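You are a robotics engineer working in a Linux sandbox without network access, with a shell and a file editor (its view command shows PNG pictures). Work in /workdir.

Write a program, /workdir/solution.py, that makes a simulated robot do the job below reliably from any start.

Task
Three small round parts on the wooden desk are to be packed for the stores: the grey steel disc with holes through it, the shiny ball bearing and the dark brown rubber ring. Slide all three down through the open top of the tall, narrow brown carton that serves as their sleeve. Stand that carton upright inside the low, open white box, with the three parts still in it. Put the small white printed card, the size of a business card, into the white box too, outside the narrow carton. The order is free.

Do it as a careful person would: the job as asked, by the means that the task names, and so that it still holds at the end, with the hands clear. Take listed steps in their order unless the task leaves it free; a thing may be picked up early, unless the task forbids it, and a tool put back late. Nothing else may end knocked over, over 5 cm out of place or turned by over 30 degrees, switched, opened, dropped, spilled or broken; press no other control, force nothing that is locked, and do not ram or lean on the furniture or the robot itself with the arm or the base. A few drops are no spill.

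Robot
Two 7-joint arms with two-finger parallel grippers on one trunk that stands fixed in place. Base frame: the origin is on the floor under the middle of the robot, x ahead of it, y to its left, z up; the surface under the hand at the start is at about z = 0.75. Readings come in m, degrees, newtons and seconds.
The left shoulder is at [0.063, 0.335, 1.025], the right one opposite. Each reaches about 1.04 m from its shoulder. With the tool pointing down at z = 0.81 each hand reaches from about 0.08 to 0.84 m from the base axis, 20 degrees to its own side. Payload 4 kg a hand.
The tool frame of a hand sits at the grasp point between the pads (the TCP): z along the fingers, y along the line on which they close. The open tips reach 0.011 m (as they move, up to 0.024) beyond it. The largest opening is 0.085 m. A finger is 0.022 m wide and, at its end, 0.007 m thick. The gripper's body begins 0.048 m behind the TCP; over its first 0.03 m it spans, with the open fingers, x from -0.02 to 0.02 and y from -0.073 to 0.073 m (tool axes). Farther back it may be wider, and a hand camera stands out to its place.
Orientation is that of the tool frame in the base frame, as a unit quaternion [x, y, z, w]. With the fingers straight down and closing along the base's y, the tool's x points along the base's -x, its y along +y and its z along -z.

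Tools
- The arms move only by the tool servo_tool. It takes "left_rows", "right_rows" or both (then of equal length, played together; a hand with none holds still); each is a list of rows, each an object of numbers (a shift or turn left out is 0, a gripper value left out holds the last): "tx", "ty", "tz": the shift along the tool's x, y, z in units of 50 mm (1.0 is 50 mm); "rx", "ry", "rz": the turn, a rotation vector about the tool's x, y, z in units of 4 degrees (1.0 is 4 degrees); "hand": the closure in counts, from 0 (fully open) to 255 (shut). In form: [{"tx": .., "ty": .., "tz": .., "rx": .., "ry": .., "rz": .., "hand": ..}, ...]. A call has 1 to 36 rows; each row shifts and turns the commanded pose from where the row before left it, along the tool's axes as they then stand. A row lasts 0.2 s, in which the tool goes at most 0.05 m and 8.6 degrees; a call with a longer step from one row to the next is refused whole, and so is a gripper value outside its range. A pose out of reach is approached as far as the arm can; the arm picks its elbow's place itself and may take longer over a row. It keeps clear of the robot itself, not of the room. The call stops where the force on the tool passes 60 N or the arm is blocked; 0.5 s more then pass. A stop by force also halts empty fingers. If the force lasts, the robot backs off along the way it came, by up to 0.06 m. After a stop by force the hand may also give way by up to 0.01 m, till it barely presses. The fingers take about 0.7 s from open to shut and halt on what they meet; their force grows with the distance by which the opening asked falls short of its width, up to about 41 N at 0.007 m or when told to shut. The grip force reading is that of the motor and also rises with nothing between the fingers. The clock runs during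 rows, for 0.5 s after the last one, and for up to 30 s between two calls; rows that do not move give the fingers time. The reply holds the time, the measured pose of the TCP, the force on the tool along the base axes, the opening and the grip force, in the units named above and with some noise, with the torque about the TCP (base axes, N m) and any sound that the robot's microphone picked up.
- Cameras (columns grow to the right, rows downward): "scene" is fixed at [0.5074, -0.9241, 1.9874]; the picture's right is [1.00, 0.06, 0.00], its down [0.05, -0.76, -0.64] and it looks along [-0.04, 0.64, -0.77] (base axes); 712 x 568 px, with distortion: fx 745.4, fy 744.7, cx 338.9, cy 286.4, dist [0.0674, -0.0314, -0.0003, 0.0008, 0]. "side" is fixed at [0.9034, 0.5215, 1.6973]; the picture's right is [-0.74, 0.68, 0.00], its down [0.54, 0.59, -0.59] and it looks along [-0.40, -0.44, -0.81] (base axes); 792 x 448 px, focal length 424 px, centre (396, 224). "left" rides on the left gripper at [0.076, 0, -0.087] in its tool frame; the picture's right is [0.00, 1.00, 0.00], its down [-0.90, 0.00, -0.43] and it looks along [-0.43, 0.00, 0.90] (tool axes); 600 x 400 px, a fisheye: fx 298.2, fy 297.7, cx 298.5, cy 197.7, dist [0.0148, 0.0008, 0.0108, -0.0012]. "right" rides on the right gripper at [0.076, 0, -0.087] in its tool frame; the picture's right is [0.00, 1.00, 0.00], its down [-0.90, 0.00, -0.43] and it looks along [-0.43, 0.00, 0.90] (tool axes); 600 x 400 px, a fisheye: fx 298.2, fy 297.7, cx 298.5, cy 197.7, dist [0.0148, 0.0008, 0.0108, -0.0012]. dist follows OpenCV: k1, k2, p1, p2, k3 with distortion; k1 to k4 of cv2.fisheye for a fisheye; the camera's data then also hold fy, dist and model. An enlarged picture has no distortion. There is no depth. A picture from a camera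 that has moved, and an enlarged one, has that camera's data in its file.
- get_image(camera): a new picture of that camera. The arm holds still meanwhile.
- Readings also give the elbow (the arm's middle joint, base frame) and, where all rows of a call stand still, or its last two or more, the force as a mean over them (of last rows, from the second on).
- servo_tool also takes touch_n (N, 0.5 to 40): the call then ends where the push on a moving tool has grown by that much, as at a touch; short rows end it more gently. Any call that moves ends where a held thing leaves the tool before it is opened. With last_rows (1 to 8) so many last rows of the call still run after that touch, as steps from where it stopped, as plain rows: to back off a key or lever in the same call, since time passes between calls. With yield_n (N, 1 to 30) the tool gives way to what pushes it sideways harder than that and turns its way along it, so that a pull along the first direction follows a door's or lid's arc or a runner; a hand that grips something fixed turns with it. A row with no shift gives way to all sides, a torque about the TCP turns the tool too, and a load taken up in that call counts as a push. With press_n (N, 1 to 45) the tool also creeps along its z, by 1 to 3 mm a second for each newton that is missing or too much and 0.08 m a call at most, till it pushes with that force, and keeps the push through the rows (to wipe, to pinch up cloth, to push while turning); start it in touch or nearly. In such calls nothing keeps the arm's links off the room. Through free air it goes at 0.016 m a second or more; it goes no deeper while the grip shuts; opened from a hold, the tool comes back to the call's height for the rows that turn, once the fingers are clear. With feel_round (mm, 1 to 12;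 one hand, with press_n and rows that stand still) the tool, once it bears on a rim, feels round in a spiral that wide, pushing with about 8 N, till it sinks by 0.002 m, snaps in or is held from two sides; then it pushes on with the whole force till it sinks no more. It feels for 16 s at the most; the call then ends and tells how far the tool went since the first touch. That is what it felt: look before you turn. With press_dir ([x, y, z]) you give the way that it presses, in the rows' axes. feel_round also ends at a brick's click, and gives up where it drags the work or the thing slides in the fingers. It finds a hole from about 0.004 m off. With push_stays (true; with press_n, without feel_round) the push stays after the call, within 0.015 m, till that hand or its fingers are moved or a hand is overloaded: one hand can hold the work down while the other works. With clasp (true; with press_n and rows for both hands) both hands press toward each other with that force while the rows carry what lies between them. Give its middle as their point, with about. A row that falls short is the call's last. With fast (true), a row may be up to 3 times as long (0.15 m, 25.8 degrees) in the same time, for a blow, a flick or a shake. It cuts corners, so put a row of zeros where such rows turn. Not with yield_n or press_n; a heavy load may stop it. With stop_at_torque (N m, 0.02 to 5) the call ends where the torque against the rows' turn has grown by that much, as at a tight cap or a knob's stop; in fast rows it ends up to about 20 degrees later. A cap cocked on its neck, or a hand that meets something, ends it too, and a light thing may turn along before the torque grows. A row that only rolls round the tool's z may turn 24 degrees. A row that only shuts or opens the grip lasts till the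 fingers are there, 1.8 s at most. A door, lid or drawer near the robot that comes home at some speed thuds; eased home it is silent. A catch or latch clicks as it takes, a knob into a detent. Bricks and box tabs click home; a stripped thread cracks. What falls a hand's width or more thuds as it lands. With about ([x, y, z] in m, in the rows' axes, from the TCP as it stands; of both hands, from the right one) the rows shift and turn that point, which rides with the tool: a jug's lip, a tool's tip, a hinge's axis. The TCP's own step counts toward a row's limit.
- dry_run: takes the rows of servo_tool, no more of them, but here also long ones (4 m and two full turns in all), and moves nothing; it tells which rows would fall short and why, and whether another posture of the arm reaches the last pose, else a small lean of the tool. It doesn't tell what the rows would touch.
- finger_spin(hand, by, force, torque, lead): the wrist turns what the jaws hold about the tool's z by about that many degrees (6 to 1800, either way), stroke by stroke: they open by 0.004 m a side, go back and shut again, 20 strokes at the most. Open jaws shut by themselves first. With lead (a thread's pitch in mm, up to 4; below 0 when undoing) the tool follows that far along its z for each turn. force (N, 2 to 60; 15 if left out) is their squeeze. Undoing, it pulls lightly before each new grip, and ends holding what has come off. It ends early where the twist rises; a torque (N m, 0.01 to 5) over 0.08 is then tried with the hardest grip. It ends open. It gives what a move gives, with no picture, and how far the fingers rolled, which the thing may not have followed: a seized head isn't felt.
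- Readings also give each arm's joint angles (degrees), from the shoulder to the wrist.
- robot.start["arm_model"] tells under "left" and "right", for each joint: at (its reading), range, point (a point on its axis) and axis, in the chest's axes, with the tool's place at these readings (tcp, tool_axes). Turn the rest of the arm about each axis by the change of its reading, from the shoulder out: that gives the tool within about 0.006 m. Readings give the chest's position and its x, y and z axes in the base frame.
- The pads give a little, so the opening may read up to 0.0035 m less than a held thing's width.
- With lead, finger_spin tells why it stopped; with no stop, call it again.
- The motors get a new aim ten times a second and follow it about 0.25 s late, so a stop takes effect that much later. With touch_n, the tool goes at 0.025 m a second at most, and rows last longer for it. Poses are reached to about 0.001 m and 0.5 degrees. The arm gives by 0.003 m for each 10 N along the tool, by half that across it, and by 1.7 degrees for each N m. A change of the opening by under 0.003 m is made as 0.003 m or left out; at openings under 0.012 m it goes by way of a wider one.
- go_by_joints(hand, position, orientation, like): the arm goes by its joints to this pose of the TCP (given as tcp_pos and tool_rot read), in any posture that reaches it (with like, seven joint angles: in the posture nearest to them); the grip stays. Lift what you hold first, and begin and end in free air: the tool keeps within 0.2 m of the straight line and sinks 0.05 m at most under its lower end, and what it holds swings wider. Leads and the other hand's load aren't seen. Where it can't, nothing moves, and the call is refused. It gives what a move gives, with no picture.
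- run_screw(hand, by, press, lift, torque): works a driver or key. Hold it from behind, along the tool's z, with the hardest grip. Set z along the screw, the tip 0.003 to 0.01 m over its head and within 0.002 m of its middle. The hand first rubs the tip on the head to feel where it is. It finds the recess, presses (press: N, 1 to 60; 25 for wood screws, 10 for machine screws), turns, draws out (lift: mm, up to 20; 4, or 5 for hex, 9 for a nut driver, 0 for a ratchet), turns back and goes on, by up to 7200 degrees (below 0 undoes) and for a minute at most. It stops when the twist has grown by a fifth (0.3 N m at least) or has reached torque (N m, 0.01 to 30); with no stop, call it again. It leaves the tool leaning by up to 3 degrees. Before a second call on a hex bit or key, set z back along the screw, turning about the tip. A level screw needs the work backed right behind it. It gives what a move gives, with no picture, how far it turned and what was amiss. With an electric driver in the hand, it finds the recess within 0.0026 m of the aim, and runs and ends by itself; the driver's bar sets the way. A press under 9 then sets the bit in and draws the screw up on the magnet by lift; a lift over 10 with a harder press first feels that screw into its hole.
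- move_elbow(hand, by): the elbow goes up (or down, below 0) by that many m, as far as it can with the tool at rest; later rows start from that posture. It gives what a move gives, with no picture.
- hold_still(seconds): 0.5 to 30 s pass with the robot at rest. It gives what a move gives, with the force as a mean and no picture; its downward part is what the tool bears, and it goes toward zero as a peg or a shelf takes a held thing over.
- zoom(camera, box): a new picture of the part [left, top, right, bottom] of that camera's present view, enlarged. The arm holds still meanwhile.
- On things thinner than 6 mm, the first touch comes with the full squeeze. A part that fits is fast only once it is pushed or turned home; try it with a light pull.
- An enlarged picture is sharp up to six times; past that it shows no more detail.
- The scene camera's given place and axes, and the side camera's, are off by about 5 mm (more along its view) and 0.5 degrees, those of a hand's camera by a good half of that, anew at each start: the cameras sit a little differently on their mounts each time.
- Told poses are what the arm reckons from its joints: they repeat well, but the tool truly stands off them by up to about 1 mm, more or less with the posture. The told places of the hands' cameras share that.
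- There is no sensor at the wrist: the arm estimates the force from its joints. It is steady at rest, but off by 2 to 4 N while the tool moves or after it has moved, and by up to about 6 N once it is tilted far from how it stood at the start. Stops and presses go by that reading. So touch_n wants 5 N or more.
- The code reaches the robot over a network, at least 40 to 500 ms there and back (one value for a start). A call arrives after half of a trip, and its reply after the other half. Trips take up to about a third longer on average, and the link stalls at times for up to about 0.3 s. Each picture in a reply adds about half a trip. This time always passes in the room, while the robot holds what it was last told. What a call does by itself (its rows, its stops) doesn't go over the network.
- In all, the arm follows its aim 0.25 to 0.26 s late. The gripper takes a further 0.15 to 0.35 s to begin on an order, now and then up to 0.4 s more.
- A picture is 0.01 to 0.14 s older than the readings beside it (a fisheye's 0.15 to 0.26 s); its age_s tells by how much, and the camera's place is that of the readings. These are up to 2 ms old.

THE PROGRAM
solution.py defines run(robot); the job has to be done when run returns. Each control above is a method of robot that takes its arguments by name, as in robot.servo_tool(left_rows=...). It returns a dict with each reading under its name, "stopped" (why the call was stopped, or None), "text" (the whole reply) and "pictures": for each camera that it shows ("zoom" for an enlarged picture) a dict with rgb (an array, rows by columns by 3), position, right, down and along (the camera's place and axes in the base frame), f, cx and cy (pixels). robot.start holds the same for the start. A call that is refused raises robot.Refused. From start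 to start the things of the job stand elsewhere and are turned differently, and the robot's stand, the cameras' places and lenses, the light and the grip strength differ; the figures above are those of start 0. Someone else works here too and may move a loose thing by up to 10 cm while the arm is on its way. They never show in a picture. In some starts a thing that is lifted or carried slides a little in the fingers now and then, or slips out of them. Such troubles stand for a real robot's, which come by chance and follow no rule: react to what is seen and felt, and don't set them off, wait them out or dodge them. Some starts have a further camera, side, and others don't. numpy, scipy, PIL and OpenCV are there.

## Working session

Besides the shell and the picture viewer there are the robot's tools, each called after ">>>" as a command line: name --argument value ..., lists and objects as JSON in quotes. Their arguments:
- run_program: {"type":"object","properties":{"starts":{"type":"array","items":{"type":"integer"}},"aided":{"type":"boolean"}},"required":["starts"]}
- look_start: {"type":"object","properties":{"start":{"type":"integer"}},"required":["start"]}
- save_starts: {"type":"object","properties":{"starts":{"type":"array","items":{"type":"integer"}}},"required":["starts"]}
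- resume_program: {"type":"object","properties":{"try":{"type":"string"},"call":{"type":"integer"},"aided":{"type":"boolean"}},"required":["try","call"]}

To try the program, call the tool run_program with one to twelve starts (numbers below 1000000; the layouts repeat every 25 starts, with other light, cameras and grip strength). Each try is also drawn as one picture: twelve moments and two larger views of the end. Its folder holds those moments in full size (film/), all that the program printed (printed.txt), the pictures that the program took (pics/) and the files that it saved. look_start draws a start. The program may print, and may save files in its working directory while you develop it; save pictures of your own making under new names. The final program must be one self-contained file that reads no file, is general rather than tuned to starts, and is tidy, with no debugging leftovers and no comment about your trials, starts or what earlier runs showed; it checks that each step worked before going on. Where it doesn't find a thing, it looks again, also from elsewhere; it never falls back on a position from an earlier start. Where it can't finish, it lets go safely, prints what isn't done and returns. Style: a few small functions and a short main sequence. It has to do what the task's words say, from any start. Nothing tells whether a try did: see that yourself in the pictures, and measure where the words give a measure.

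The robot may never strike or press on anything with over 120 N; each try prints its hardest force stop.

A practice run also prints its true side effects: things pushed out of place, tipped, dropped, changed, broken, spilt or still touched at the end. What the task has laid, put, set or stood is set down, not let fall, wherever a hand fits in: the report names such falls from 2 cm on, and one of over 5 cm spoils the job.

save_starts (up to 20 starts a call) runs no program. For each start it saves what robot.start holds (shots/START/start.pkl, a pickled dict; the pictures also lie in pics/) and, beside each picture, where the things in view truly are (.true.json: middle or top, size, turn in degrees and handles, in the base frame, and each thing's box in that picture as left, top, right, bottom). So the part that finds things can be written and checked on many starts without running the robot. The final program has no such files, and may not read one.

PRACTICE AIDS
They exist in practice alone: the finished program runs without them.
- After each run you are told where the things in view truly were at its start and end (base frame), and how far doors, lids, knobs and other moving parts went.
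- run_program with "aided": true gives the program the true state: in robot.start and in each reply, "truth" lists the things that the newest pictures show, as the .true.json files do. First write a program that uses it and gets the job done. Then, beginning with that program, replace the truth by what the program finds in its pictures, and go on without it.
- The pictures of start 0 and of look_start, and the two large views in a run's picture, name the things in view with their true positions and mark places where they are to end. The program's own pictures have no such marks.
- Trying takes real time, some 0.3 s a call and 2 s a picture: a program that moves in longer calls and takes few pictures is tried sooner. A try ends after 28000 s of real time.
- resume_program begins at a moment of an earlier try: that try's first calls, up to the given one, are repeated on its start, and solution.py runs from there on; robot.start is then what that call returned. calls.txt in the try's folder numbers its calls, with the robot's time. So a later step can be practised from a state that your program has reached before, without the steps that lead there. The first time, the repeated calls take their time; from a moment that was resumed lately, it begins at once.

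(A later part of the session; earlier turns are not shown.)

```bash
    arm.move(above(pose, 0.08), 0.015)
    if arm.creep(pose) > 0.015 or not holds_card(arm):
        raise Setback("the card did not reach the box's floor")
    arm.grip(0.014)
    arm.way_back = None
    arm.creep((arm.aim[0] - 0.03 * pose[1][:, 2], pose[1]))
    desk.spots["card"] = desk.spots["box"].copy()
    view = desk.look_at(to_room(desk.spots["box"], 0.05 * UP), [arm])
    desk.update("box", view)
    desk.update("card", view, WALL)


def pack_card(desk):
    if plan_lay(desk) is None:
        shift_carton(desk)
    overhang_card(desk)
    pinch_card(desk)
    hand_over(desk)
    lay_card(desk)


E
cat > src/h_main.py <<'E'
# ---------------------------------------------------------------- the job

def run(robot):
    desk = Desk(robot)
    desk.survey()
    pack_parts(desk)
    pack_card(desk)
    box_carton(desk)
    desk.survey()
E
cat > dbg.py <<'E'


# ======== development wrapper
import sys as _s, time as _t, pickle as _pk, traceback as _tb
_log = open('log.txt', 'w'); _T = {}; _now = [0, 0]; _views = []
np.set_printoptions(precision=3, suppress=True, linewidth=220)
def _p(*a): print('[%d %.0fs]' % tuple(_now), *a, file=_log, flush=True)
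class _R:
    def __init__(s, r): s.r = r; s.start = r.start; s.Refused = r.Refused; s.last = r.start; s.tr(r.start)
    def tr(s, rep):
        for t in rep.get('truth') or []:
            if 'centre' in t:
                o = _T.get(t['name']); _T[t['name']] = t
                if o and (np.linalg.norm(np.subtract(o['centre'], t['centre'])) > 0.0025 or abs(o.get('tilt', 0) - t.get('tilt', 0)) > 2):
                    x = ''
                    for side in ('left', 'right'):
                        d = Rotation.from_quat(s.last[side + '_tool_rot']).inv().apply(np.subtract(t['centre'], s.last[side + '_tcp_pos']))
                        if np.linalg.norm(d) < 0.11: x += ' in %s tool %s' % (side, (d * 1000).round(1))
                    _p('      TRUTH', t['name'], t['centre'], 'yaw', t.get('yaw'), 'tilt', t.get('tilt'), x)
    def __getattr__(s, n):
        def f(**k):
            try: rep = getattr(s.r, n)(**k)
            except s.r.Refused as e: _p('REFUSED', n, e); raise
            _now[0] += 1; _now[1] = rep.get('time', _now[1])
            if 'left_tcp_pos' in rep:
                s.last = rep; side = k.get('hand') or ('left' if 'left_rows' in k else 'right')
                if k.get(side + '_rows') != [{}]:
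                    _p('   .', n[:5], side, len(k.get(side + '_rows', [])), rep[side + '_tcp_pos'], 'f', rep[side + '_ft_force'], 'w', rep[side + '_width'], rep[side + '_finger_force'], 'q', np.round(rep[side + '_joint angles']).astype(int), rep.get('heard', ''))
                if rep.get('heard'): _p('HEARD', rep['heard'])
            if rep['stopped']: _p('STOPPED', rep['stopped'][:150])
            s.tr(rep); return rep
        return f
def _wrap(name, owner=None):
    g = getattr(owner, name) if owner else globals()[name]
    def f(*a, **k):
        _p('>', name, *[x for x in a if isinstance(x, (str, int))]); return g(*a, **k)
    setattr(owner, name, f) if owner else globals().__setitem__(name, f)
for _n in 'pick_part insert_part shift_carton box_carton pick_carton stand_carton slide_card pinch_card hand_over lay_card raise_carton let_go'.split():
    if _n in globals(): _wrap(_n)
_wrap('survey', Desk)
_find0 = find
def find(outline, views, region, *a):
    r = _find0(outline, views, region, *a)
    name = [n for n, o in OUTLINES.items() if o.points.shape == outline.points.shape and np.allclose(o.points[..., :2], outline.points[..., :2])]
    name = name[0] if name else '?'
    tn = {'carton': ['narrow carton'], 'box': ['small white box'], 'card': ['supplier card'], 'part': ['threading die', 'ball bearing', 'oil seal']}.get(name, [])
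    o = []
    for s in r:
        c = [_T[n] for n in tn if n in _T]; x = ''
        if c:
            c = min(c, key=lambda t: apart(t['centre'], s)); x = 'err %s %s %.1f' % (c['name'][-4:], ((s[:2] - c['centre'][:2]) * 1000).round(1), wrap(s[2] - c['yaw'], 180) * (name != 'part'))
        o.append('%s %.2f %s' % (s, likeness(outline, views, s[None])[0], x))
    _p('FIND', name, len(views), '|'.join(o)); return r
_view0 = Arm.view
def _view(s, picture, pose, **k):
    _views.append(dict(call=_now[0], side=s.side, pic={a: b for a, b in picture.items() if a != 'rgb'}, png=cv2.imencode('.png', picture['rgb'])[1], pose=pose, width=s.width, shift=s.shift, k=k, truth=dict(_T), stack=[f.name for f in _tb.extract_stack()]))
    return _view0(s, picture, pose, **k)
Arm.view = _view
_init0 = Setback.__init__
def _init(s, *a): _p('SETBACK', *a); Exception.__init__(s, *a)
Setback.__init__ = _init
_run0 = run
def run(robot):
    try: _run0(_R(robot))
    except Exception: _p('CRASH', _tb.format_exc()); print(_tb.format_exc()[-300:])
    _p('cpu', _t.process_time()); _pk.dump(_views, open('views.pkl', 'wb'))
E
cat > mk.sh <<'E'
cd /workdir; cat src/*.py > solution.py; [ "$1" = final ] || cat dbg.py >> solution.py; python3 -m py_compile solution.py
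E
cat > t7.py <<'E'
import glob,time,types
exec(''.join(open(f).read() for f in sorted(glob.glob('src/*.py'))))
import t5; from cam import start; from tab import truth
np.set_printoptions(precision=3,suppress=True,linewidth=200)
def d(p):
    if not p: return None
    R=p.poses[-1][1]; return '%s yaw %.0f pitch %.0f m %.2f q%s'%(p.arm.side,np.degrees(np.arctan2(R[1,0],R[0,0])),-np.degrees(np.arcsin(R[2,0])),p.merit,p.joints.round().astype(int))
print(level(0), pointing_down(0,0,-20))
for s in range(50,62):
    W=t5.views(s); D=Desk(types.SimpleNamespace(start=start(s%25))); t=time.time(); D.read(W['left']+W['right'])
    print(s,to_local(D.corner,truth(s%25)['supplier card']['centre']),truth(s%25)['supplier card']['yaw']-D.corner[2],len(D.parts),'free',free_spot(D),'%.1f'%(time.time()-t)); t=time.time()
    for i in range(len(D.parts)): print('   ',D.parts[i][:2],d(plan_pick(D,i)))
    D.parts=[]
    print('    lay',d(plan_lay(D)),'slide',d(plan_slide(D,edge_spot(D,0.04))[0]),'%.1f'%(time.time()-t))
E
python3 t7.py
```

```text
[[ 0. -0.  1.]
 [ 1.  0. -0.]
 [ 0.  1.  0.]] [[ 1.     0.     0.   ]
 [ 0.    -0.94  -0.342]
 [ 0.     0.342 -0.94 ]]
50 [ 0.348 -0.254  0.   ] 9.275 3 free [0.66 0.12 0.  ] 4.6
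    [ 0.589 -0.034] right yaw 180 pitch 10 m 8.44 q[ 33  36   0  42   5  93 148]
    [0.463 0.14 ] right yaw -90 pitch 20 m 8.37 q[  42   33    0   51  -15   82 -132]
    [0.405 0.271] right yaw -75 pitch 30 m 7.82 q[  49   42    0   39  -25   82 -125]
    lay right yaw 64 pitch 0 m 4.05 q[ -9  17 -28  86  38  56  34] slide None 2.3
51 [ 0.346 -0.259  0.   ] 8.925 3 free [0.52 0.22 0.  ] 4.5
    [0.589 0.065] left yaw 120 pitch 10 m 8.21 q[  24   35    0   46   -6   92 -144]
    [ 0.545 -0.014] left yaw 105 pitch 10 m 8.15 q[  32   36    0   43   -7   93 -138]
    [0.769 0.046] right yaw 60 pitch -20 m 6.24 q[ 24  41   0  37 -12  86  36]
    lay right yaw 58 pitch -0 m 4.30 q[31 42  0 41 32 80 25] slide None 1.5
52 [ 0.349 -0.255  0.   ] 9.35 3 free [ 0.7  -0.06  0.  ] 4.6
    [0.475 0.093] right yaw -105 pitch 10 m 7.48 q[  43   34    0   46   -5   91 -149]
    [0.565 0.044] left yaw 180 pitch 10 m 8.43 q[ 33  32   0  50   5  90 147]
    [ 0.632 -0.225] right yaw 0 pitch -0 m 7.83 q[ 11  39   0  37   0 104 -11]
    lay right yaw 32 pitch -0 m 4.29 q[ 38  19   0  81  36  86 -11] slide None 2.2
53 [ 0.349 -0.254  0.   ] 9.875 3 free [0.58 0.12 0.  ] 4.4
    [ 0.667 -0.024] left yaw 180 pitch 20 m 8.37 q[ 36  41   0  37  12  86 145]
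    [0.772 0.206] left yaw -150 pitch 20 m 7.12 q[ 17  41   0  37  14  88 135]
    [0.818 0.12 ] None
    lay right yaw 77 pitch 0 m 4.05 q[ -2  28 -36  71  44  61  37] slide None 1.3
54 [ 0.348 -0.248  0.   ] 9.825 3 free [0.6  0.02 0.  ] 4.5
    [0.432 0.08 ] left yaw 45 pitch 10 m 8.35 q[ 28  21   0  68 -10  94 -73]
    [0.646 0.2  ] left yaw -165 pitch 10 m 8.45 q[ 16  35   0  44   5  92 150]
    [ 0.498 -0.112] right yaw -90 pitch 10 m 8.43 q[  21   22    0   66   -9   88 -111]
    lay right yaw -75 pitch -0 m 3.92 q[ 36  26  63  84 -50  59 -39] slide None 2.2
55 [ 0.351 -0.255  0.   ] 9.850000000000001 3 free [0.54 0.08 0.  ] 4.3
    [ 0.615 -0.063] right yaw -120 pitch 10 m 8.37 q[  22   38    0   40   -6   95 -143]
    [ 0.613 -0.202] right yaw -105 pitch 10 m 7.98 q[   8   33    0   49   -9   95 -114]
    [ 0.805 -0.094] right yaw -105 pitch 30 m 6.67 q[   6   43    0   37  -28   89 -113]
    lay right yaw -26 pitch 0 m 4.29 q[-18  25   0  71 -36  80  -3] slide None 1.4
56 [ 0.35  -0.255  0.   ] 8.8375 3 free [0.58 0.14 0.  ] 4.3
    [0.674 0.002] left yaw 120 pitch 20 m 8.20 q[  23   41    0   37  -12   86 -144]
    [ 0.785 -0.101] left yaw 120 pitch 30 m 7.66 q[  25   43    0   37  -17   76 -144]
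    [ 0.554 -0.048] left yaw 0 pitch -0 m 7.32 q[ 38  39   0  37   0 104 -38]
    lay right yaw -19 pitch 0 m 4.29 q[ -5  20   0  79 -36  74  -6] slide None 1.1
57 [ 0.348 -0.251  0.   ] 10.0625 3 free [0.64 0.02 0.  ] 4.7
    [ 0.432 -0.005] right yaw -30 pitch 10 m 7.89 q[ 36  29   0  55  -9 100 -67]
    [0.51  0.133] left yaw 90 pitch 10 m 8.46 q[  18   22    0   66  -10   89 -108]
    [ 0.674 -0.174] right yaw -120 pitch 20 m 8.21 q[   7   36    0   45  -16   87 -127]
    lay right yaw -4 pitch 0 m 4.29 q[  2  16   0  85 -37  78   2] slide None 2.0
58 [ 0.348 -0.253  0.   ] 10.2625 3 free [ 0.74 -0.16  0.  ] 4.6
    [0.629 0.143] left yaw -165 pitch 10 m 8.28 q[ 22  36   0  43   6  93 144]
    [0.402 0.041] left yaw 30 pitch 10 m 8.13 q[ 34  22   0  66  -9  96 -65]
    [0.614 0.268] left yaw -150 pitch 10 m 8.31 q[ 11  29   0  56   6  88 140]
    lay right yaw -40 pitch 0 m 4.05 q[ 51  23  44  81 -44  57 -38] slide None 1.5
59 [ 0.348 -0.255  0.   ] 9.475000000000001 3 free [0.52 0.1  0.  ] 4.2
    [0.758 0.033] right yaw 180 pitch 20 m 8.38 q[ 32  41   0  37  10  85 149]
    [ 0.772 -0.099] None
    [0.649 0.198] left yaw -165 pitch 10 m 8.46 q[ 16  36   0  43   5  92 150]
    lay right yaw -162 pitch 0 m 3.93 q[  6  31   0  62 145 -94  11] slide None 1.2
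60 [ 0.348 -0.251  0.   ] 9.9 3 free [0.6 0.  0. ] 4.1
    [ 0.482 -0.204] left yaw 105 pitch 20 m 7.80 q[  48   41    0   37   -9   85 -153]
    [ 0.451 -0.078] right yaw -75 pitch 20 m 6.04 q[ 19  17   0  76 -20  86 -93]
    [ 0.765 -0.001] left yaw 120 pitch 20 m 7.92 q[  20   41    0   37  -13   87 -141]
    lay right yaw 28 pitch -0 m 4.18 q[25 45  0 37 36 95  8] slide None 1.2
61 [ 0.348 -0.256  0.   ] 9.537500000000001 3 free [ 0.74 -0.06  0.  ] 4.3
    [0.479 0.033] left yaw 45 pitch 10 m 8.13 q[ 30  31   0  52 -10 100 -76]
    [0.624 0.108] right yaw -105 pitch 20 m 8.37 q[  32   41    0   37  -13   88 -138]
    [0.588 0.017] right yaw 165 pitch 20 m 8.37 q[ 42  38   0  42  17  89 124]
    lay right yaw -59 pitch 0 m 4.04 q[ 45  17  58  91 -45  57 -32] slide None 2.3
```

```bash
cd /workdir && ls && wc -l src/* && cat mk.sh dbg.py && cat src/a_head.py src/b_vision.py
```

```text
base.py
cam.py
dbg.py
e1.py
e2.py
e3.py
e4.py
e5.py
kin.py
mk.sh
mont.py
pics
runs
shots
solution.py
src
start0
t1.py
t2.py
t3.py
t4.py
t5.py
t6.py
t7.py
tab.py
v
   92 src/a_head.py
  221 src/b_vision.py
  137 src/c_arm.py
  159 src/d_scene.py
  111 src/e_parts.py
  105 src/f_carton.py
  189 src/g_card.py
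    9 src/h_main.py
 1023 total
cd /workdir; cat src/*.py > solution.py; [ "$1" = final ] || cat dbg.py >> solution.py; python3 -m py_compile solution.py


# ======== development wrapper
import sys as _s, time as _t, pickle as _pk, traceback as _tb
_log = open('log.txt', 'w'); _T = {}; _now = [0, 0]; _views = []
np.set_printoptions(precision=3, suppress=True, linewidth=220)
def _p(*a): print('[%d %.0fs]' % tuple(_now), *a, file=_log, flush=True)
class _R:
    def __init__(s, r): s.r = r; s.start = r.start; s.Refused = r.Refused; s.last = r.start; s.tr(r.start)
    def tr(s, rep):
        for t in rep.get('truth') or []:
            if 'centre' in t:
                o = _T.get(t['name']); _T[t['name']] = t
                if o and (np.linalg.norm(np.subtract(o['centre'], t['centre'])) > 0.0025 or abs(o.get('tilt', 0) - t.get('tilt', 0)) > 2):
                    x = ''
                    for side in ('left', 'right'):
                        d = Rotation.from_quat(s.last[side + '_tool_rot']).inv().apply(np.subtract(t['centre'], s.last[side + '_tcp_pos']))
                        if np.linalg.norm(d) < 0.11: x += ' in %s tool %s' % (side, (d * 1000).round(1))
                    _p('      TRUTH', t['name'], t['centre'], 'yaw', t.get('yaw'), 'tilt', t.get('tilt'), x)
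    def __getattr__(s, n):
        def f(**k):
            try: rep = getattr(s.r, n)(**k)
            except s.r.Refused as e: _p('REFUSED', n, e); raise
            _now[0] += 1; _now[1] = rep.get('time', _now[1])
            if 'left_tcp_pos' in rep:
                s.last = rep; side = k.get('hand') or ('left' if 'left_rows' in k else 'right')
                if k.get(side + '_rows') != [{}]:
                    _p('   .', n[:5], side, len(k.get(side + '_rows', [])), rep[side + '_tcp_pos'], 'f', rep[side + '_ft_force'], 'w', rep[side + '_width'], rep[side + '_finger_force'], 'q', np.round(rep[side + '_joint angles']).astype(int), rep.get('heard', ''))
                if rep.get('heard'): _p('HEARD', rep['heard'])
            if rep['stopped']: _p('STOPPED', rep['stopped'][:150])
            s.tr(rep); return rep
        return f
def _wrap(name, owner=None):
    g = getattr(owner, name) if owner else globals()[name]
    def f(*a, **k):
        _p('>', name, *[x for x in a if isinstance(x, (str, int))]); return g(*a, **k)
    setattr(owner, name, f) if owner else globals().__setitem__(name, f)
for _n in 'pick_part insert_part shift_carton box_carton pick_carton stand_carton slide_card pinch_card hand_over lay_card raise_carton let_go'.split():
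    if _n in globals(): _wrap(_n)
_wrap('survey', Desk)
_find0 = find
def find(outline, views, region, *a):
    r = _find0(outline, views, region, *a)
    name = [n for n, o in OUTLINES.items() if o.points.shape == outline.points.shape and np.allclose(o.points[..., :2], outline.points[..., :2])]
    name = name[0] if name else '?'
    tn = {'carton': ['narrow carton'], 'box': ['small white box'], 'card': ['supplier card'], 'part': ['threading die', 'ball bearing', 'oil seal']}.get(name, [])
    o = []
    for s in r:
        c = [_T[n] for n in tn if n in _T]; x = ''
        if c:
            c = min(c, key=lambda t: apart(t['centre'], s)); x = 'err %s %s %.1f' % (c['name'][-4:], ((s[:2] - c['centre'][:2]) * 1000).round(1), wrap(s[2] - c['yaw'], 180) * (name != 'part'))
        o.append('%s %.2f %s' % (s, likeness(outline, views, s[None])[0], x))
    _p('FIND', name, len(views), '|'.join(o)); return r
_view0 = Arm.view
def _view(s, picture, pose, **k):
    _views.append(dict(call=_now[0], side=s.side, pic={a: b for a, b in picture.items() if a != 'rgb'}, png=cv2.imencode('.png', picture['rgb'])[1], pose=pose, width=s.width, shift=s.shift, k=k, truth=dict(_T), stack=[f.name for f in _tb.extract_stack()]))
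    return _view0(s, picture, pose, **k)
Arm.view = _view
_init0 = Setback.__init__
def _init(s, *a): _p('SETBACK', *a); Exception.__init__(s, *a)
Setback.__init__ = _init
_run0 = run
def run(robot):
    try: _run0(_R(robot))
    except Exception: _p('CRASH', _tb.format_exc()); print(_tb.format_exc()[-300:])
    _p('cpu', _t.process_time()); _pk.dump(_views, open('views.pkl', 'wb'))
"""Pack three round parts into a narrow carton, stand it in a white box, and add a card."""
from dataclasses import dataclass, replace
from itertools import product

import cv2
import numpy as np
from scipy import ndimage
from scipy.spatial.transform import Rotation

DESK = 0.75                             # height of the desk top
CARTON = np.array([0.05, 0.07, 0.17])   # outer sizes, m
BOX = np.array([0.12, 0.16, 0.07])
CARD = np.array([0.055, 0.085, 0.001])
WALL = 0.004                            # thickness of the cardboard
UP = np.array([0.0, 0.0, 1.0])


class Setback(Exception):
    """A step did not work out: look again and repeat it."""


# ---------------------------------------------------------------- geometry

def turn(axis, degrees):
    return Rotation.from_euler(axis, degrees, degrees=True).as_matrix()


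def pointing_down(yaw, pitch=0.0, roll=0.0):
    """Tool orientation with the camera's side toward `yaw`; a pitch below 0 lifts that side."""
    return Rotation.from_euler("ZYX", [yaw, pitch, roll + 180], degrees=True).as_matrix()


def wrap(angle, period=360):
    return (angle + period / 2) % period - period / 2


def apart(a, b):
    """Level distance between two points or spots."""
    return np.hypot(a[0] - b[0], a[1] - b[1])


def to_room(spot, local):
    """Points given in the frame of a spot (x, y, yaw) on the desk, in the base frame."""
    return np.asarray(local) @ turn("z", spot[2]).T + [spot[0], spot[1], DESK]


def to_local(spot, points):
    return (np.asarray(points) - [spot[0], spot[1], DESK]) @ turn("z", spot[2])


def between(start, end, step, swing):
    """Poses on the straight way from one pose to another, without the first."""
    spin = Rotation.from_matrix(start[1].T @ end[1]).as_rotvec()
    count = int(1 + max(np.linalg.norm(end[0] - start[0]) / step,
                        np.degrees(np.linalg.norm(spin)) / swing))
    shares = np.arange(1, count + 1)[:, None] / count
    return list(zip(start[0] + shares * (end[0] - start[0]),
                    start[1] @ Rotation.from_rotvec(shares * spin).as_matrix()))


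def above(pose, height):
    return pose[0] + height * UP, pose[1]


def tip_reach(width):
    """How far the fingertips stand beyond the TCP at this opening."""
    return np.sqrt(0.05715 ** 2 - (width / 2 - 0.0055) ** 2) - 0.0326


def tip_drop(rotation, width):
    """How far the lowest corner of the pads lies under the TCP."""
    return 0.011 * abs(rotation[2, 0]) - tip_reach(width) * rotation[2, 2]


def hand_balls(width):
    """Fingers, body and camera of a hand as balls (x, y, z, radius) in the tool frame."""
    y, tip = width / 2, tip_reach(width)
    half = [(0.007, y + 0.0035, tip - 0.004, 0.005), (-0.007, y + 0.0035, tip - 0.004, 0.005),
            (0.006, y + 0.005, tip - 0.014, 0.007), (-0.006, y + 0.005, tip - 0.014, 0.007),
            (0, y + 0.007, tip - 0.027, 0.012), (0, y + 0.012, tip - 0.046, 0.018),
            (0, y / 2 + 0.036, tip / 2 - 0.054, 0.018), (0, y / 6 + 0.049, -0.062, 0.018),
            (0, 0.035, -0.08, 0.025), (0.06, 0.025, -0.15, 0.025)]
    middle = [(0, 0, -0.076, 0.028), (0.082, 0, -0.1, 0.026), (0.05, 0, -0.115, 0.022),
              (-0.04, 0, -0.1, 0.026)] + [(0, 0, -z, 0.048) for z in np.arange(0.11, 0.32, 0.04)]
    return np.array(half + [(a, -b, c, r) for a, b, c, r in half] + middle)


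def placed(balls, pose):
    """Balls of the tool frame, in the base frame."""
    return np.c_[balls[:, :3] @ pose[1].T + pose[0], balls[:, 3]]


# ---------------------------------------------------------------- seeing

LIGHT, YELLOW, RED = np.array([1, 1, 1]) / 3, np.array([0, 1, -1]), np.array([1, -1, 0])
BLUE = np.array([0, 0, 1])
SURE = 0.42                             # likeness from which a thing counts as seen
CELL = 0.002
AREA = np.stack(np.meshgrid(np.arange(0.1, 1.1, CELL), np.arange(-0.8, 0.8, CELL), [0],
                            indexing="ij"), -1)[:, :, 0]


class View:
    """A hand camera's picture, which tells the log colour seen at points of the room."""

    def __init__(self, picture, shift=0.0, hidden=()):
        self.picture = picture
        self.eye = np.asarray(picture["position"]) + shift
        self.axes = np.array([picture["right"], picture["down"], picture["along"]])
        self.colour = np.log(picture["rgb"].astype(np.float32) + 15)
        blind = np.ones(self.colour.shape[:2], np.uint8)
        cv2.circle(blind, (int(picture["cx"]), int(picture["cy"])), int(1.08 * picture["f"]), 0, -1)
        for *centre, radius in hidden:
            size = picture["f"] * radius / np.linalg.norm(centre - self.eye)
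            cv2.circle(blind, self.pixels(centre).astype(int).tolist(), int(size + 3), 1, -1)
        self.colour[blind > 0] = np.nan

    def pixels(self, points):
        lens = self.picture
        x, y, z = np.moveaxis((points - self.eye) @ self.axes.T, -1, 0)
        off_axis = np.hypot(x, y) + 1e-9
        angle = np.arctan2(off_axis, z)
        scale = angle * np.polyval([*lens["dist"][::-1], 1], np.minimum(angle, 1.5) ** 2) / off_axis
        return np.stack([lens["cx"] + lens["f"] * scale * x,
                         lens["cy"] + lens["fy"] * scale * y], -1) - 0.5

    def at(self, points):
        """Colours at an array of points; NaN where they aren't in sight."""
        where = self.pixels(points).astype(np.float32).reshape(len(points), -1, 2)
        return cv2.remap(self.colour, where, None, cv2.INTER_LINEAR,
                         borderValue=(np.nan,) * 3).reshape(points.shape)


@dataclass
class Outline:
    """An edge of a thing, in pieces, across which a tone falls by about `step`."""
    points: np.ndarray      # piece, point, xyz in the thing's frame
    normals: np.ndarray
    tone: np.ndarray
    step: float
    reach: tuple            # how far the tone is compared on the high and the low side
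    yaws: range = range(1)

    def probes(self):
        """Points just on the high side and just on the low side of the edge."""
        offsets = np.outer([-self.reach[0], self.reach[1]], [0.3, 0.65, 1])
        return self.points + offsets[:, :, None, None, None] * self.normals

    def raised(self, height):
        return replace(self, points=self.points + height * UP)


def pieces(corners):
    """Points and outward normals along a level, anticlockwise polyline."""
    start, end = np.array(corners[:-1], float), np.array(corners[1:], float)
    points = start[:, None] + np.linspace(0.1, 0.9, 6)[:, None] * (end - start)[:, None]
    normals = np.cross(end - start, UP) / np.linalg.norm(end - start, axis=1, keepdims=True)
    return points, np.broadcast_to(normals[:, None], points.shape)


def rectangle(size, inward=False):
    corners = np.array([(1, 0, 2), (1, 1, 2), (0, 1, 2), (-1, 1, 2), (-1, 0, 2), (-1, -1, 2),
                        (0, -1, 2), (1, -1, 2), (1, 0, 2)]) * size / 2
    return pieces(corners[::-1] if inward else corners)


def circle(radius, height):
    angle = np.radians(np.arange(0, 360, 7.5)).reshape(8, 6)
    normals = np.stack([np.cos(angle), np.sin(angle), 0 * angle], -1)
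    return radius * normals + height * UP, normals


HOLLOW = np.array([2 * WALL, 2 * WALL, 0])
OUTLINES = {
    "carton": Outline(*rectangle(CARTON - HOLLOW, True), LIGHT, 0.5, (0.003, 0.005), range(0, 180, 6)),
    "box": Outline(*rectangle(BOX - HOLLOW, True), LIGHT, 0.2, (0.003, 0.005), range(0, 180, 3)),
    "card": Outline(*rectangle(CARD), BLUE, 0.6, (0.004, 0.004), range(0, 180, 6)),
    "part": Outline(*circle(0.0205, 0.009), -YELLOW, 0.2, (0.006, 0.009)),
    "corner": Outline(*pieces([(0, y, 0) for y in (-0.28, -0.21, -0.14, -0.07)]
                              + [(x, 0, 0) for x in (0, 0.06, 0.12, 0.18, 0.24)]),
                      -RED, 0.15, (0.006, 0.006), range(-24, 25, 2)),
}


def known_mean(values, axis, least=1):
    """Mean of the values that aren't NaN; NaN where fewer than `least` are known."""
    count = np.isfinite(values).sum(axis)
    return np.where(count >= least, np.nansum(values, axis) / np.maximum(count, 1), np.nan)


def likeness(outline, views, spots):
    """For each spot, how well the views show the outline there: about 0 to 1."""
    probes = outline.probes()
    turned = np.einsum("sij,...j->s...i", turn("z", spots[:, 2:]), probes)
    points = turned + (spots * [1, 1, 0] + DESK * UP)[:, None, None, None, None]
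    scores = []
    for view in views:
        tone = view.at(points) @ outline.tone
        fall = np.tanh((tone[:, 0] - tone[:, 1]).mean(1) / outline.step)
        piece = known_mean(fall, 2, 3)
        mean = known_mean(piece, 1, 5)
        scores.append(mean - 0.7 * known_mean(np.abs(piece - mean[:, None]), 1))
    ranked = np.sort(np.nan_to_num(scores, nan=0.0), 0)
    return ranked[-min(len(views), 3):].mean(0)


def climb(score, start, span, rounds=5):
    """The best value near `start` and its score, on ever finer grids."""
    best = np.array(start, float)
    grid = np.array(list(product(*[np.linspace(-s, s, 5) if s else [0] for s in span])))
    for level in range(rounds):
        tried = best + grid / 2 ** level
        scores = score(tried)
        best = tried[np.argmax(scores)]
    return best, scores.max()


def candidates(outline, views, region, count):
    """Rough spots in a region of AREA where the views, laid over each other, show the outline."""
    rows, columns = ndimage.find_objects(ndimage.maximum_filter(region, 121).astype(int))[0]
    plane = AREA[rows, columns] + (DESK + outline.points[..., 2].mean()) * UP
    layers = []
    for view in views:
        tone = view.at(plane) @ outline.tone
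        around = cv2.blur(np.nan_to_num(tone), (31, 31)) / (cv2.blur(1.0 * np.isfinite(tone), (31, 31)) + 1e-9)
        layers.append(np.tanh((tone - around) / outline.step / 2))
    fused = np.nan_to_num(known_mean(np.array(layers), 0)).astype(np.float32)
    responses = []
    for yaw in outline.yaws:
        cells = np.round(outline.probes() @ turn("z", yaw).T / CELL).astype(int)[..., :2]
        half = np.abs(cells).max() + 3
        kernel = np.zeros((2 * half + 1,) * 2, np.float32)
        for side, sign in zip(cells + half, (1, -1)):
            np.add.at(kernel, (side[..., 0], side[..., 1]), sign)
        responses.append(cv2.filter2D(fused, -1, cv2.GaussianBlur(kernel, (0, 0), 0.7)))
    best, which = np.max(responses, 0), np.argmax(responses, 0)
    peaks = np.argwhere((best == ndimage.maximum_filter(best, 11)) & region[rows, columns])
    peaks = sorted(map(tuple, peaks), key=lambda peak: -best[peak])[:count]
    return [(*plane[peak][:2], outline.yaws[which[peak]]) for peak in peaks]


def refine(outline, views, rough, span=0.003):
    """The spot near a rough one where the outline fits best, and its likeness."""
    swing = outline.yaws.step * 0.6 if len(outline.yaws) > 1 else 0
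    return climb(lambda spots: likeness(outline, views, spots), rough, (span, span, swing))


def find(outline, views, region, count=6):
    """The spots in a region that show the outline, the best first."""
    fits = [refine(outline, views, rough) for rough in candidates(outline, views, region, count)]
    spots = []
    for spot, score in sorted(fits, key=lambda fit: -fit[1]):
        if score > SURE and all(apart(spot, other) > 0.03 for other in spots):
            spots.append(spot)
    return spots


def around(spot, radius):
    """The region of AREA within a radius of a spot."""
    return np.linalg.norm(AREA[..., :2] - spot[:2], axis=-1) < radius


def bare_wood(views):
    """The region of AREA where the views show the bare desk top."""
    plane = AREA + DESK * UP
    ahead = (np.abs(plane[..., 0] - 0.62) < 0.12) & (np.abs(plane[..., 1]) < 0.35)
    votes = []
    for view in views:
        hue = cv2.GaussianBlur(view.at(plane) @ np.c_[RED, YELLOW], (5, 5), 1)
        off = np.linalg.norm((hue - np.nanmedian(hue[ahead], 0)) / [0.1, 0.17], axis=-1)
        votes.append(np.where(np.isfinite(off), off < 1, np.nan))
    wood = ndimage.binary_opening(known_mean(np.array(votes), 0) > 0.3, iterations=2)
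    labels, _ = ndimage.label(wood)
    return labels == np.bincount(labels[ahead & wood]).argmax()


def desk_corner(views, wood):
    """The desk's near left corner as a spot: x runs along the left edge, away from the robot."""
    border = AREA[wood & ~ndimage.binary_erosion(wood, border_value=1)]

    def straightest(values):
        counts, bounds = np.histogram(values[values < np.percentile(values, 2) + 0.04],
                                      np.arange(-1.2, 1.2, CELL))
        counts = ndimage.gaussian_filter1d(counts.astype(float), 1)
        return counts.max(), bounds[counts.argmax()]

    yaw = max(np.arange(-30, 30, 0.25), key=lambda a: straightest(border @ turn("z", a)[:, 0])[0])
    local = border @ turn("z", yaw)
    rough = turn("z", yaw) @ [straightest(local[:, 0])[1], -straightest(-local[:, 1])[1], 0]
    return refine(OUTLINES["corner"], views, rough + yaw * UP)[0]


def camera_shift(pictures, position, rotation, width):
    """Where the hand camera truly sits, in the tool frame, from the outline of the open pads."""
    y, tip = width / 2, tip_reach(width)
    edges = [((0.011, y + 0.001, tip), (0.011, y + 0.006, tip), (0, 0, 1)),
             ((0.009, y, tip), (-0.009, y, tip), (0, -1, 0)),
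             ((-0.011, y, tip - 0.003), (-0.011, y, tip - 0.034), (0, -1, 0))]
    probes = np.array([[np.linspace(a, b, 10) + gap * np.array(out) for a, b, out in edges]
                       for gap in (0.0004, 0.0009, 0.0015, -0.0004, -0.0009, -0.0015)])
    probes = np.concatenate([probes, probes * [1, -1, 1]], 1)
    warmth = np.mean([picture["rgb"] @ np.array([1.0, 0, -1]) for picture in pictures], 0)
    view = View(pictures[-1])

    def contrast(shifts):
        pixels = view.pixels((probes - shifts[:, None, None, None]) @ rotation.T + position)
        seen = ndimage.map_coordinates(warmth, np.moveaxis(pixels, -1, 0)[::-1], order=1)
        return (seen[:, :3] - seen[:, 3:]).mean((1, 2, 3))

    tried = np.array(list(product(np.arange(-0.009, 0.0091, 0.001), repeat=3)))
    return climb(contrast, tried[np.argmax(contrast(tried))], [0.001] * 3)[0] - [0.002, 0, 0]
```

```bash
cd /workdir && cat src/c_arm.py src/d_scene.py
```

```text
# ---------------------------------------------------------------- arms

TRAVEL = DESK + 0.37                    # height at which the hands go from place to place
OPEN = 0.0855
UPPER_ARM, FOREARM, HAND = 0.4208, 0.3143, 0.3095
CAMERA = np.array([0.076, 0, -0.087])


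class Arm:
    """One arm with its gripper and camera. A pose is (position, rotation matrix) of the tool."""

    def __init__(self, robot, side):
        self.robot, self.side = robot, side
        self.sign = 1 if side == "left" else -1
        model = robot.start["arm_model"][side]
        self.limits = np.array(model["range"])
        self.shoulder = np.add(robot.start["chest position"], model["point"][1])
        self.shift = None       # correction of the camera's place
        self.parked = False
        self.way_back = None    # while a thing is held: a pose at which to set it down again
        self.note(robot.start)

    def note(self, reply, aim=None):
        """Take over the readings; rows count from the last aim as long as that was reached."""
        self.pose = (np.array(reply[f"{self.side}_tcp_pos"]),
                     Rotation.from_quat(reply[f"{self.side}_tool_rot"]).as_matrix())
        self.width = reply[f"{self.side}_width"]
        self.squeeze = reply[f"{self.side}_finger_force"]
        reached = aim and not reply["stopped"] and np.linalg.norm(aim[0] - self.pose[0]) < 0.003
        self.aim = aim if reached else self.pose
        return reply

    def play(self, rows, aim, **options):
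        self.parked = False
        return self.note(self.robot.servo_tool(**{f"{self.side}_rows": rows}, **options), aim)

    def rows(self, poses):
        rows = []
        for (p0, r0), (p1, r1) in zip([self.aim] + poses, poses):
            row = np.r_[(p1 - p0) @ r0 / 0.05, Rotation.from_matrix(r0.T @ r1).as_rotvec(True) / 4]
            rows.append(dict(zip(("tx", "ty", "tz", "rx", "ry", "rz"), row.tolist())))
        return rows

    def steer(self, pose, step, swing, **options):
        """Go straight to a pose; returns why the way ended early, or None."""
        way = between(self.aim, pose, step, swing)
        for first in range(0, len(way), 36):
            poses = way[first:first + 36]
            stopped = self.play(self.rows(poses), poses[-1], **options)["stopped"]
            if stopped:
                return stopped
        return "it fell short" if np.linalg.norm(pose[0] - self.pose[0]) > 0.012 else None

    def move(self, pose, step=0.03, swing=6, **options):
        stopped = self.steer(pose, step, swing, **options)
        if stopped:
            raise Setback(f"the {self.side} hand did not arrive: {stopped}")

    def creep(self, pose):
        """Go slowly, and no farther than to a touch; returns the distance still left."""
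        self.steer(pose, 0.004, 2, touch_n=7)
        return np.linalg.norm(pose[0] - self.pose[0])

    def swing(self, pose, joints):
        """Rise, and go by the joints to a pose in free air."""
        self.rise()
        self.parked = False
        reply = self.robot.go_by_joints(
            hand=self.side, position=pose[0].tolist(), like=joints.tolist(),
            orientation=Rotation.from_matrix(pose[1]).as_quat().tolist())
        if self.note(reply, pose)["stopped"]:
            raise Setback(f"the {self.side} arm was stopped: {reply['stopped']}")

    def rise(self):
        if self.pose[0][2] < TRAVEL - 0.02:
            self.move(self.aloft(self.aim))

    def aloft(self, pose):
        """The pose at travel height over this one, drawn in as far as the arm's reach asks."""
        position = np.array([*pose[0][:2], max(TRAVEL, pose[0][2])])
        wrist = position - HAND * pose[1][:, 2] - self.shoulder
        room = np.sqrt((0.95 * (UPPER_ARM + FOREARM)) ** 2 - wrist[2] ** 2)
        position[:2] -= wrist[:2] * max(0, 1 - room / np.linalg.norm(wrist[:2]))
        return position, pose[1]

    def grip(self, width):
        """Open or shut the fingers to a width; returns the reply."""
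        return self.play([{"hand": float(np.clip(255 * (1 - width / OPEN), 0, 255))}], self.aim)

    def picture(self):
        self.play([{}], self.aim)
        return self.robot.get_image(camera=self.side)["pictures"][self.side], self.pose

    def view(self, picture, pose, load=np.empty((0, 4))):
        fingers = hand_balls(self.width)
        hidden = placed(np.r_[fingers[fingers[:, 2] > -0.09], load], pose)
        return View(picture, pose[1] @ self.shift, hidden)

    def look(self, **options):
        return self.view(*self.picture(), **options)

    def postures(self, poses):
        """Joint angles [pose, posture, joint], elbows [pose, posture] and the elbow's swivel
        for a fan of postures through the poses; None if they are out of reach."""
        reach = np.array([p - HAND * r[:, 2] for p, r in poses])[:, None] - self.shoulder
        length = np.linalg.norm(reach, axis=-1, keepdims=True)
        if length.max() > UPPER_ARM + FOREARM - 0.01 or length.min() < 0.26:
            return None
        swivel = np.arange(-60, 61, 10)
        along = reach / length
        aside = np.cross(UP, along) / np.linalg.norm(along[..., :2], axis=-1, keepdims=True)
        out = (np.cos(np.radians(swivel))[:, None] * np.cross(along, aside)
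               + np.sin(np.radians(swivel))[:, None] * aside)
        lift = np.arccos((UPPER_ARM ** 2 + length ** 2 - FOREARM ** 2) / (2 * UPPER_ARM * length))
        upper = np.cos(lift) * along + np.sin(lift) * out
        lower = (reach - UPPER_ARM * upper) / FOREARM
        hinge = np.cross(out, along)
        frames = [np.stack([np.cross(hinge, z), hinge, z], -1) for z in (upper, lower)]
        flange = np.array([r * [-1, -1, 1] for _, r in poses])[:, None]
        shoulder, wrist = twists(frames[0]), twists(np.swapaxes(frames[1], -1, -2) @ flange)
        leans_back = (upper * along)[..., :2].sum(-1, keepdims=True) < 0
        bend = np.degrees(np.arccos((upper * lower).sum(-1, keepdims=True)))
        arm = np.concatenate([np.where(leans_back, shoulder[1], shoulder[0]), bend], -1)
        joints = np.concatenate([np.concatenate([arm, way], -1) for way in wrist], 1)
        signs = [-self.sign, 1, self.sign, 1, self.sign, 1, self.sign]
        return (np.unwrap(wrap(joints * signs), period=360, axis=0),
                np.tile(self.shoulder + UPPER_ARM * upper, (1, 2, 1)), np.tile(swivel, 2))


def twists(frames):
    """Both sets of z-y-z angles of rotation matrices."""
    angles = np.degrees(np.stack([np.arctan2(frames[..., 1, 2], frames[..., 0, 2]),
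                                  np.arccos(np.clip(frames[..., 2, 2], -1, 1)),
                                  np.arctan2(frames[..., 2, 1], -frames[..., 2, 0])], -1))
    return angles, angles * [1, -1, 1] + [180, 0, 180]


# ---------------------------------------------------------------- the desk, and ways over it

CLUTTER = 0.1                           # height allowed for whatever else lies on the desk
CHAIR = 0.26                            # and for a chair's back in front of it


@dataclass
class Plan:
    """A way for one arm: by the joints to the first pose, then straight from pose to pose."""
    arm: Arm
    poses: list
    joints: np.ndarray
    merit: float


def best(plans):
    return max(filter(None, plans), key=lambda plan: plan.merit, default=None)


class Desk:
    """What has been seen on the desk, and the two arms that work over it."""

    def __init__(self, robot):
        self.arms = self.left, self.right = Arm(robot, "left"), Arm(robot, "right")
        self.corner = self.room = None
        self.spots, self.parts = {}, []

    def survey(self, offset=0.0):
        """Look over the whole desk with both hands and find the things anew."""
        views = []
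        for arm in self.arms:
            self.park(arm)
        for arm in self.arms:
            rotation = pointing_down(0, -27)
            poses = [(np.array([x + offset, arm.sign * (y - 2 * offset), TRAVEL]), rotation)
                     for x, y in ((0.4, 0.38), (0.56, 0.3), (0.72, 0.12), (0.56, 0.04), (0.4, 0.1))]
            self.begin(self.plan(arm, poses))
            shots = []
            for pose in poses:
                arm.move(pose, 0.045)
                shots.append(arm.picture())
            if arm.shift is None:
                arm.shift = camera_shift([picture for picture, _ in shots], *arm.pose, arm.width)
            views += [arm.view(*shot) for shot in shots]
        self.read(views)

    def read(self, views):
        wood = bare_wood(views)
        self.corner = desk_corner(views, wood)
        local = to_local(self.corner, AREA)
        top = (local[..., 0] > 0) & (local[..., 1] < 0)
        found = {name: find(OUTLINES[name], views, top) for name in ("box", "carton", "card")}
        self.spots = {name: spots[0] for name, spots in found.items() if spots}
        self.parts = find(OUTLINES["part"], views, top & ndimage.binary_closing(wood, iterations=25), 10)[:3]
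        clutter = ndimage.binary_opening(top & ~wood, iterations=4)
        clutter[clutter] = self.gaps(AREA[clutter] + DESK * UP) > 0.035
        if "box" in self.spots:
            clutter &= ~around(self.spots["box"], BOX[1] / 2)
        self.room = CELL * ndimage.distance_transform_edt(~clutter)

    def in_box(self, name):
        """Whether the middle of the named thing was seen inside the white box."""
        if not {name, "box"} <= set(self.spots):
            return False
        middle = to_local(self.spots["box"], to_room(self.spots[name], [0, 0, 0]))
        return bool(np.all(np.abs(middle[:2]) < BOX[:2] / 2 - 0.02))

    def blocks(self, skip):
        """The known obstacles as (spot, middle, size)."""
        if self.corner is not None and "chair" not in skip:
            yield self.corner, (-0.1, -1.3, 0), (0.14, 2, 2 * CHAIR)
        if "carton" in self.spots and "carton" not in skip:
            yield self.spots["carton"], (0, 0, CARTON[2] / 2), CARTON
        if "box" in self.spots:
            for way in np.array([(1, 0, 0), (-1, 0, 0), (0, 1, 0), (0, -1, 0)]):
                yield self.spots["box"], (way * (BOX - WALL) + UP * BOX) / 2, np.where(way, WALL, BOX)
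        for index, part in enumerate(self.parts):
            if index not in skip:
                yield part, (0, 0, 0), (0.04, 0.04, 0.028)

    def gaps(self, points, skip=()):
        """Distance from each point to the nearest known obstacle."""
        gaps = np.full(points.shape[:-1], 1.0)
        for spot, middle, size in self.blocks(skip):
            out = np.abs(to_local(spot, points) - middle) - np.divide(size, 2)
            gaps = np.minimum(gaps, np.linalg.norm(np.maximum(out, 0), axis=-1))
        return gaps

    def clutter_gaps(self, points):
        """Distance from each point to whatever else lies on the desk."""
        if self.room is None:
            return np.ones(len(points))
        level = ndimage.map_coordinates(self.room, ((points - AREA[0, 0]) / CELL).T[:2],
                                        order=0, mode="nearest")
        return np.hypot(level, np.maximum(points[:, 2] - DESK - CLUTTER, 0))

    def plan(self, arm, poses, width=OPEN, skip=(), cost=0.0):
        """A plan to come from aloft and pass through the poses; None where that isn't safe."""
        poses = [arm.aloft(poses[0])] + poses
        if arm.postures(poses) is None:
            return None
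        way = poses[:1] + [p for a, b in zip(poses, poses[1:]) for p in between(a, b, 0.04, 20)]
        balls = np.concatenate([placed(hand_balls(width), pose) for pose in way])
        gap = (self.gaps(balls[:, :3], skip) - balls[:, 3]).min()
        fan = arm.postures(way) if gap > 0.006 else None
        if fan is None:
            return None
        joints, elbows, swivel = fan
        slack = np.minimum(joints - arm.limits[:, 0], arm.limits[:, 1] - joints).min((0, 2))
        slack = np.minimum(slack, np.abs(joints[..., 5]).min(0) - 8)
        wrists = np.array([p - HAND * r[:, 2] for p, r in way])[:, None]
        links = np.array([elbows + share * (end - elbows) for end in (arm.shoulder, wrists)
                          for share in (0.1, 0.3, 0.5, 0.7)])
        slack[self.gaps(links[:, ::2]).min((0, 1)) < 0.065] = 0
        ease = np.where(slack > 7, np.minimum(slack, 25) / 25 - np.abs(swivel) / 90
                        - np.abs(joints[0, :, 4]) / 400, -np.inf)
        if ease.max() == -np.inf:
            return None
        loose = (self.clutter_gaps(balls[:, :3]) - balls[:, 3]).min()
        merit = ease.max() + 80 * min(gap, 0.025) + 100 * min(loose, 0.015) - cost
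        return Plan(arm, poses, joints[0, ease.argmax()], merit)

    def park(self, arm):
        if not arm.parked:
            pose = np.array([0.35, arm.sign * 0.65, TRAVEL + 0.03]), pointing_down(arm.sign * 30, -10)
            arm.swing(pose, self.plan(arm, [pose]).joints)
            arm.parked = True

    def begin(self, plan):
        """Clear the other arm away and go to the plan's first pose; returns the arm."""
        if plan is None:
            raise Setback("no safe way was found for the next move")
        self.park(self.left if plan.arm is self.right else self.right)
        plan.arm.swing(plan.poses[0], plan.joints)
        return plan.arm

    def look_at(self, point, arms, aside=0.0):
        """A close view from above and a little from the robot's side, where the desk doesn't glare."""
        def plans():
            for arm, yaw, pitch, height in product(arms, range(-90, 91, 30), (-10, -25), (0.24, 0.32, 0.4)):
                rotation = pointing_down(yaw, pitch)
                eye = point + [-0.15 * height, aside, height]
                yield self.plan(arm, [(eye - rotation @ CAMERA, rotation)], arm.width,
                                cost=abs(yaw) / 200 + 6 * height + arm.parked)

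        plan = best(plans())
        self.begin(plan).move(plan.poses[1])
        return plan.arm.look()

    def update(self, name, view, rise=0.0):
        """Find a thing again near its last spot; returns how far it has moved."""
        old = self.spots[name]
        spots = find(OUTLINES[name].raised(rise), [view], around(old, 0.13))
        if not spots:
            raise Setback(f"the {name} is no longer where it was")
        self.spots[name] = np.array([*spots[0][:2], old[2] + wrap(spots[0][2] - old[2], 180)])
        return apart(old, spots[0]) + 0.001 * abs(old[2] - self.spots[name][2])
```

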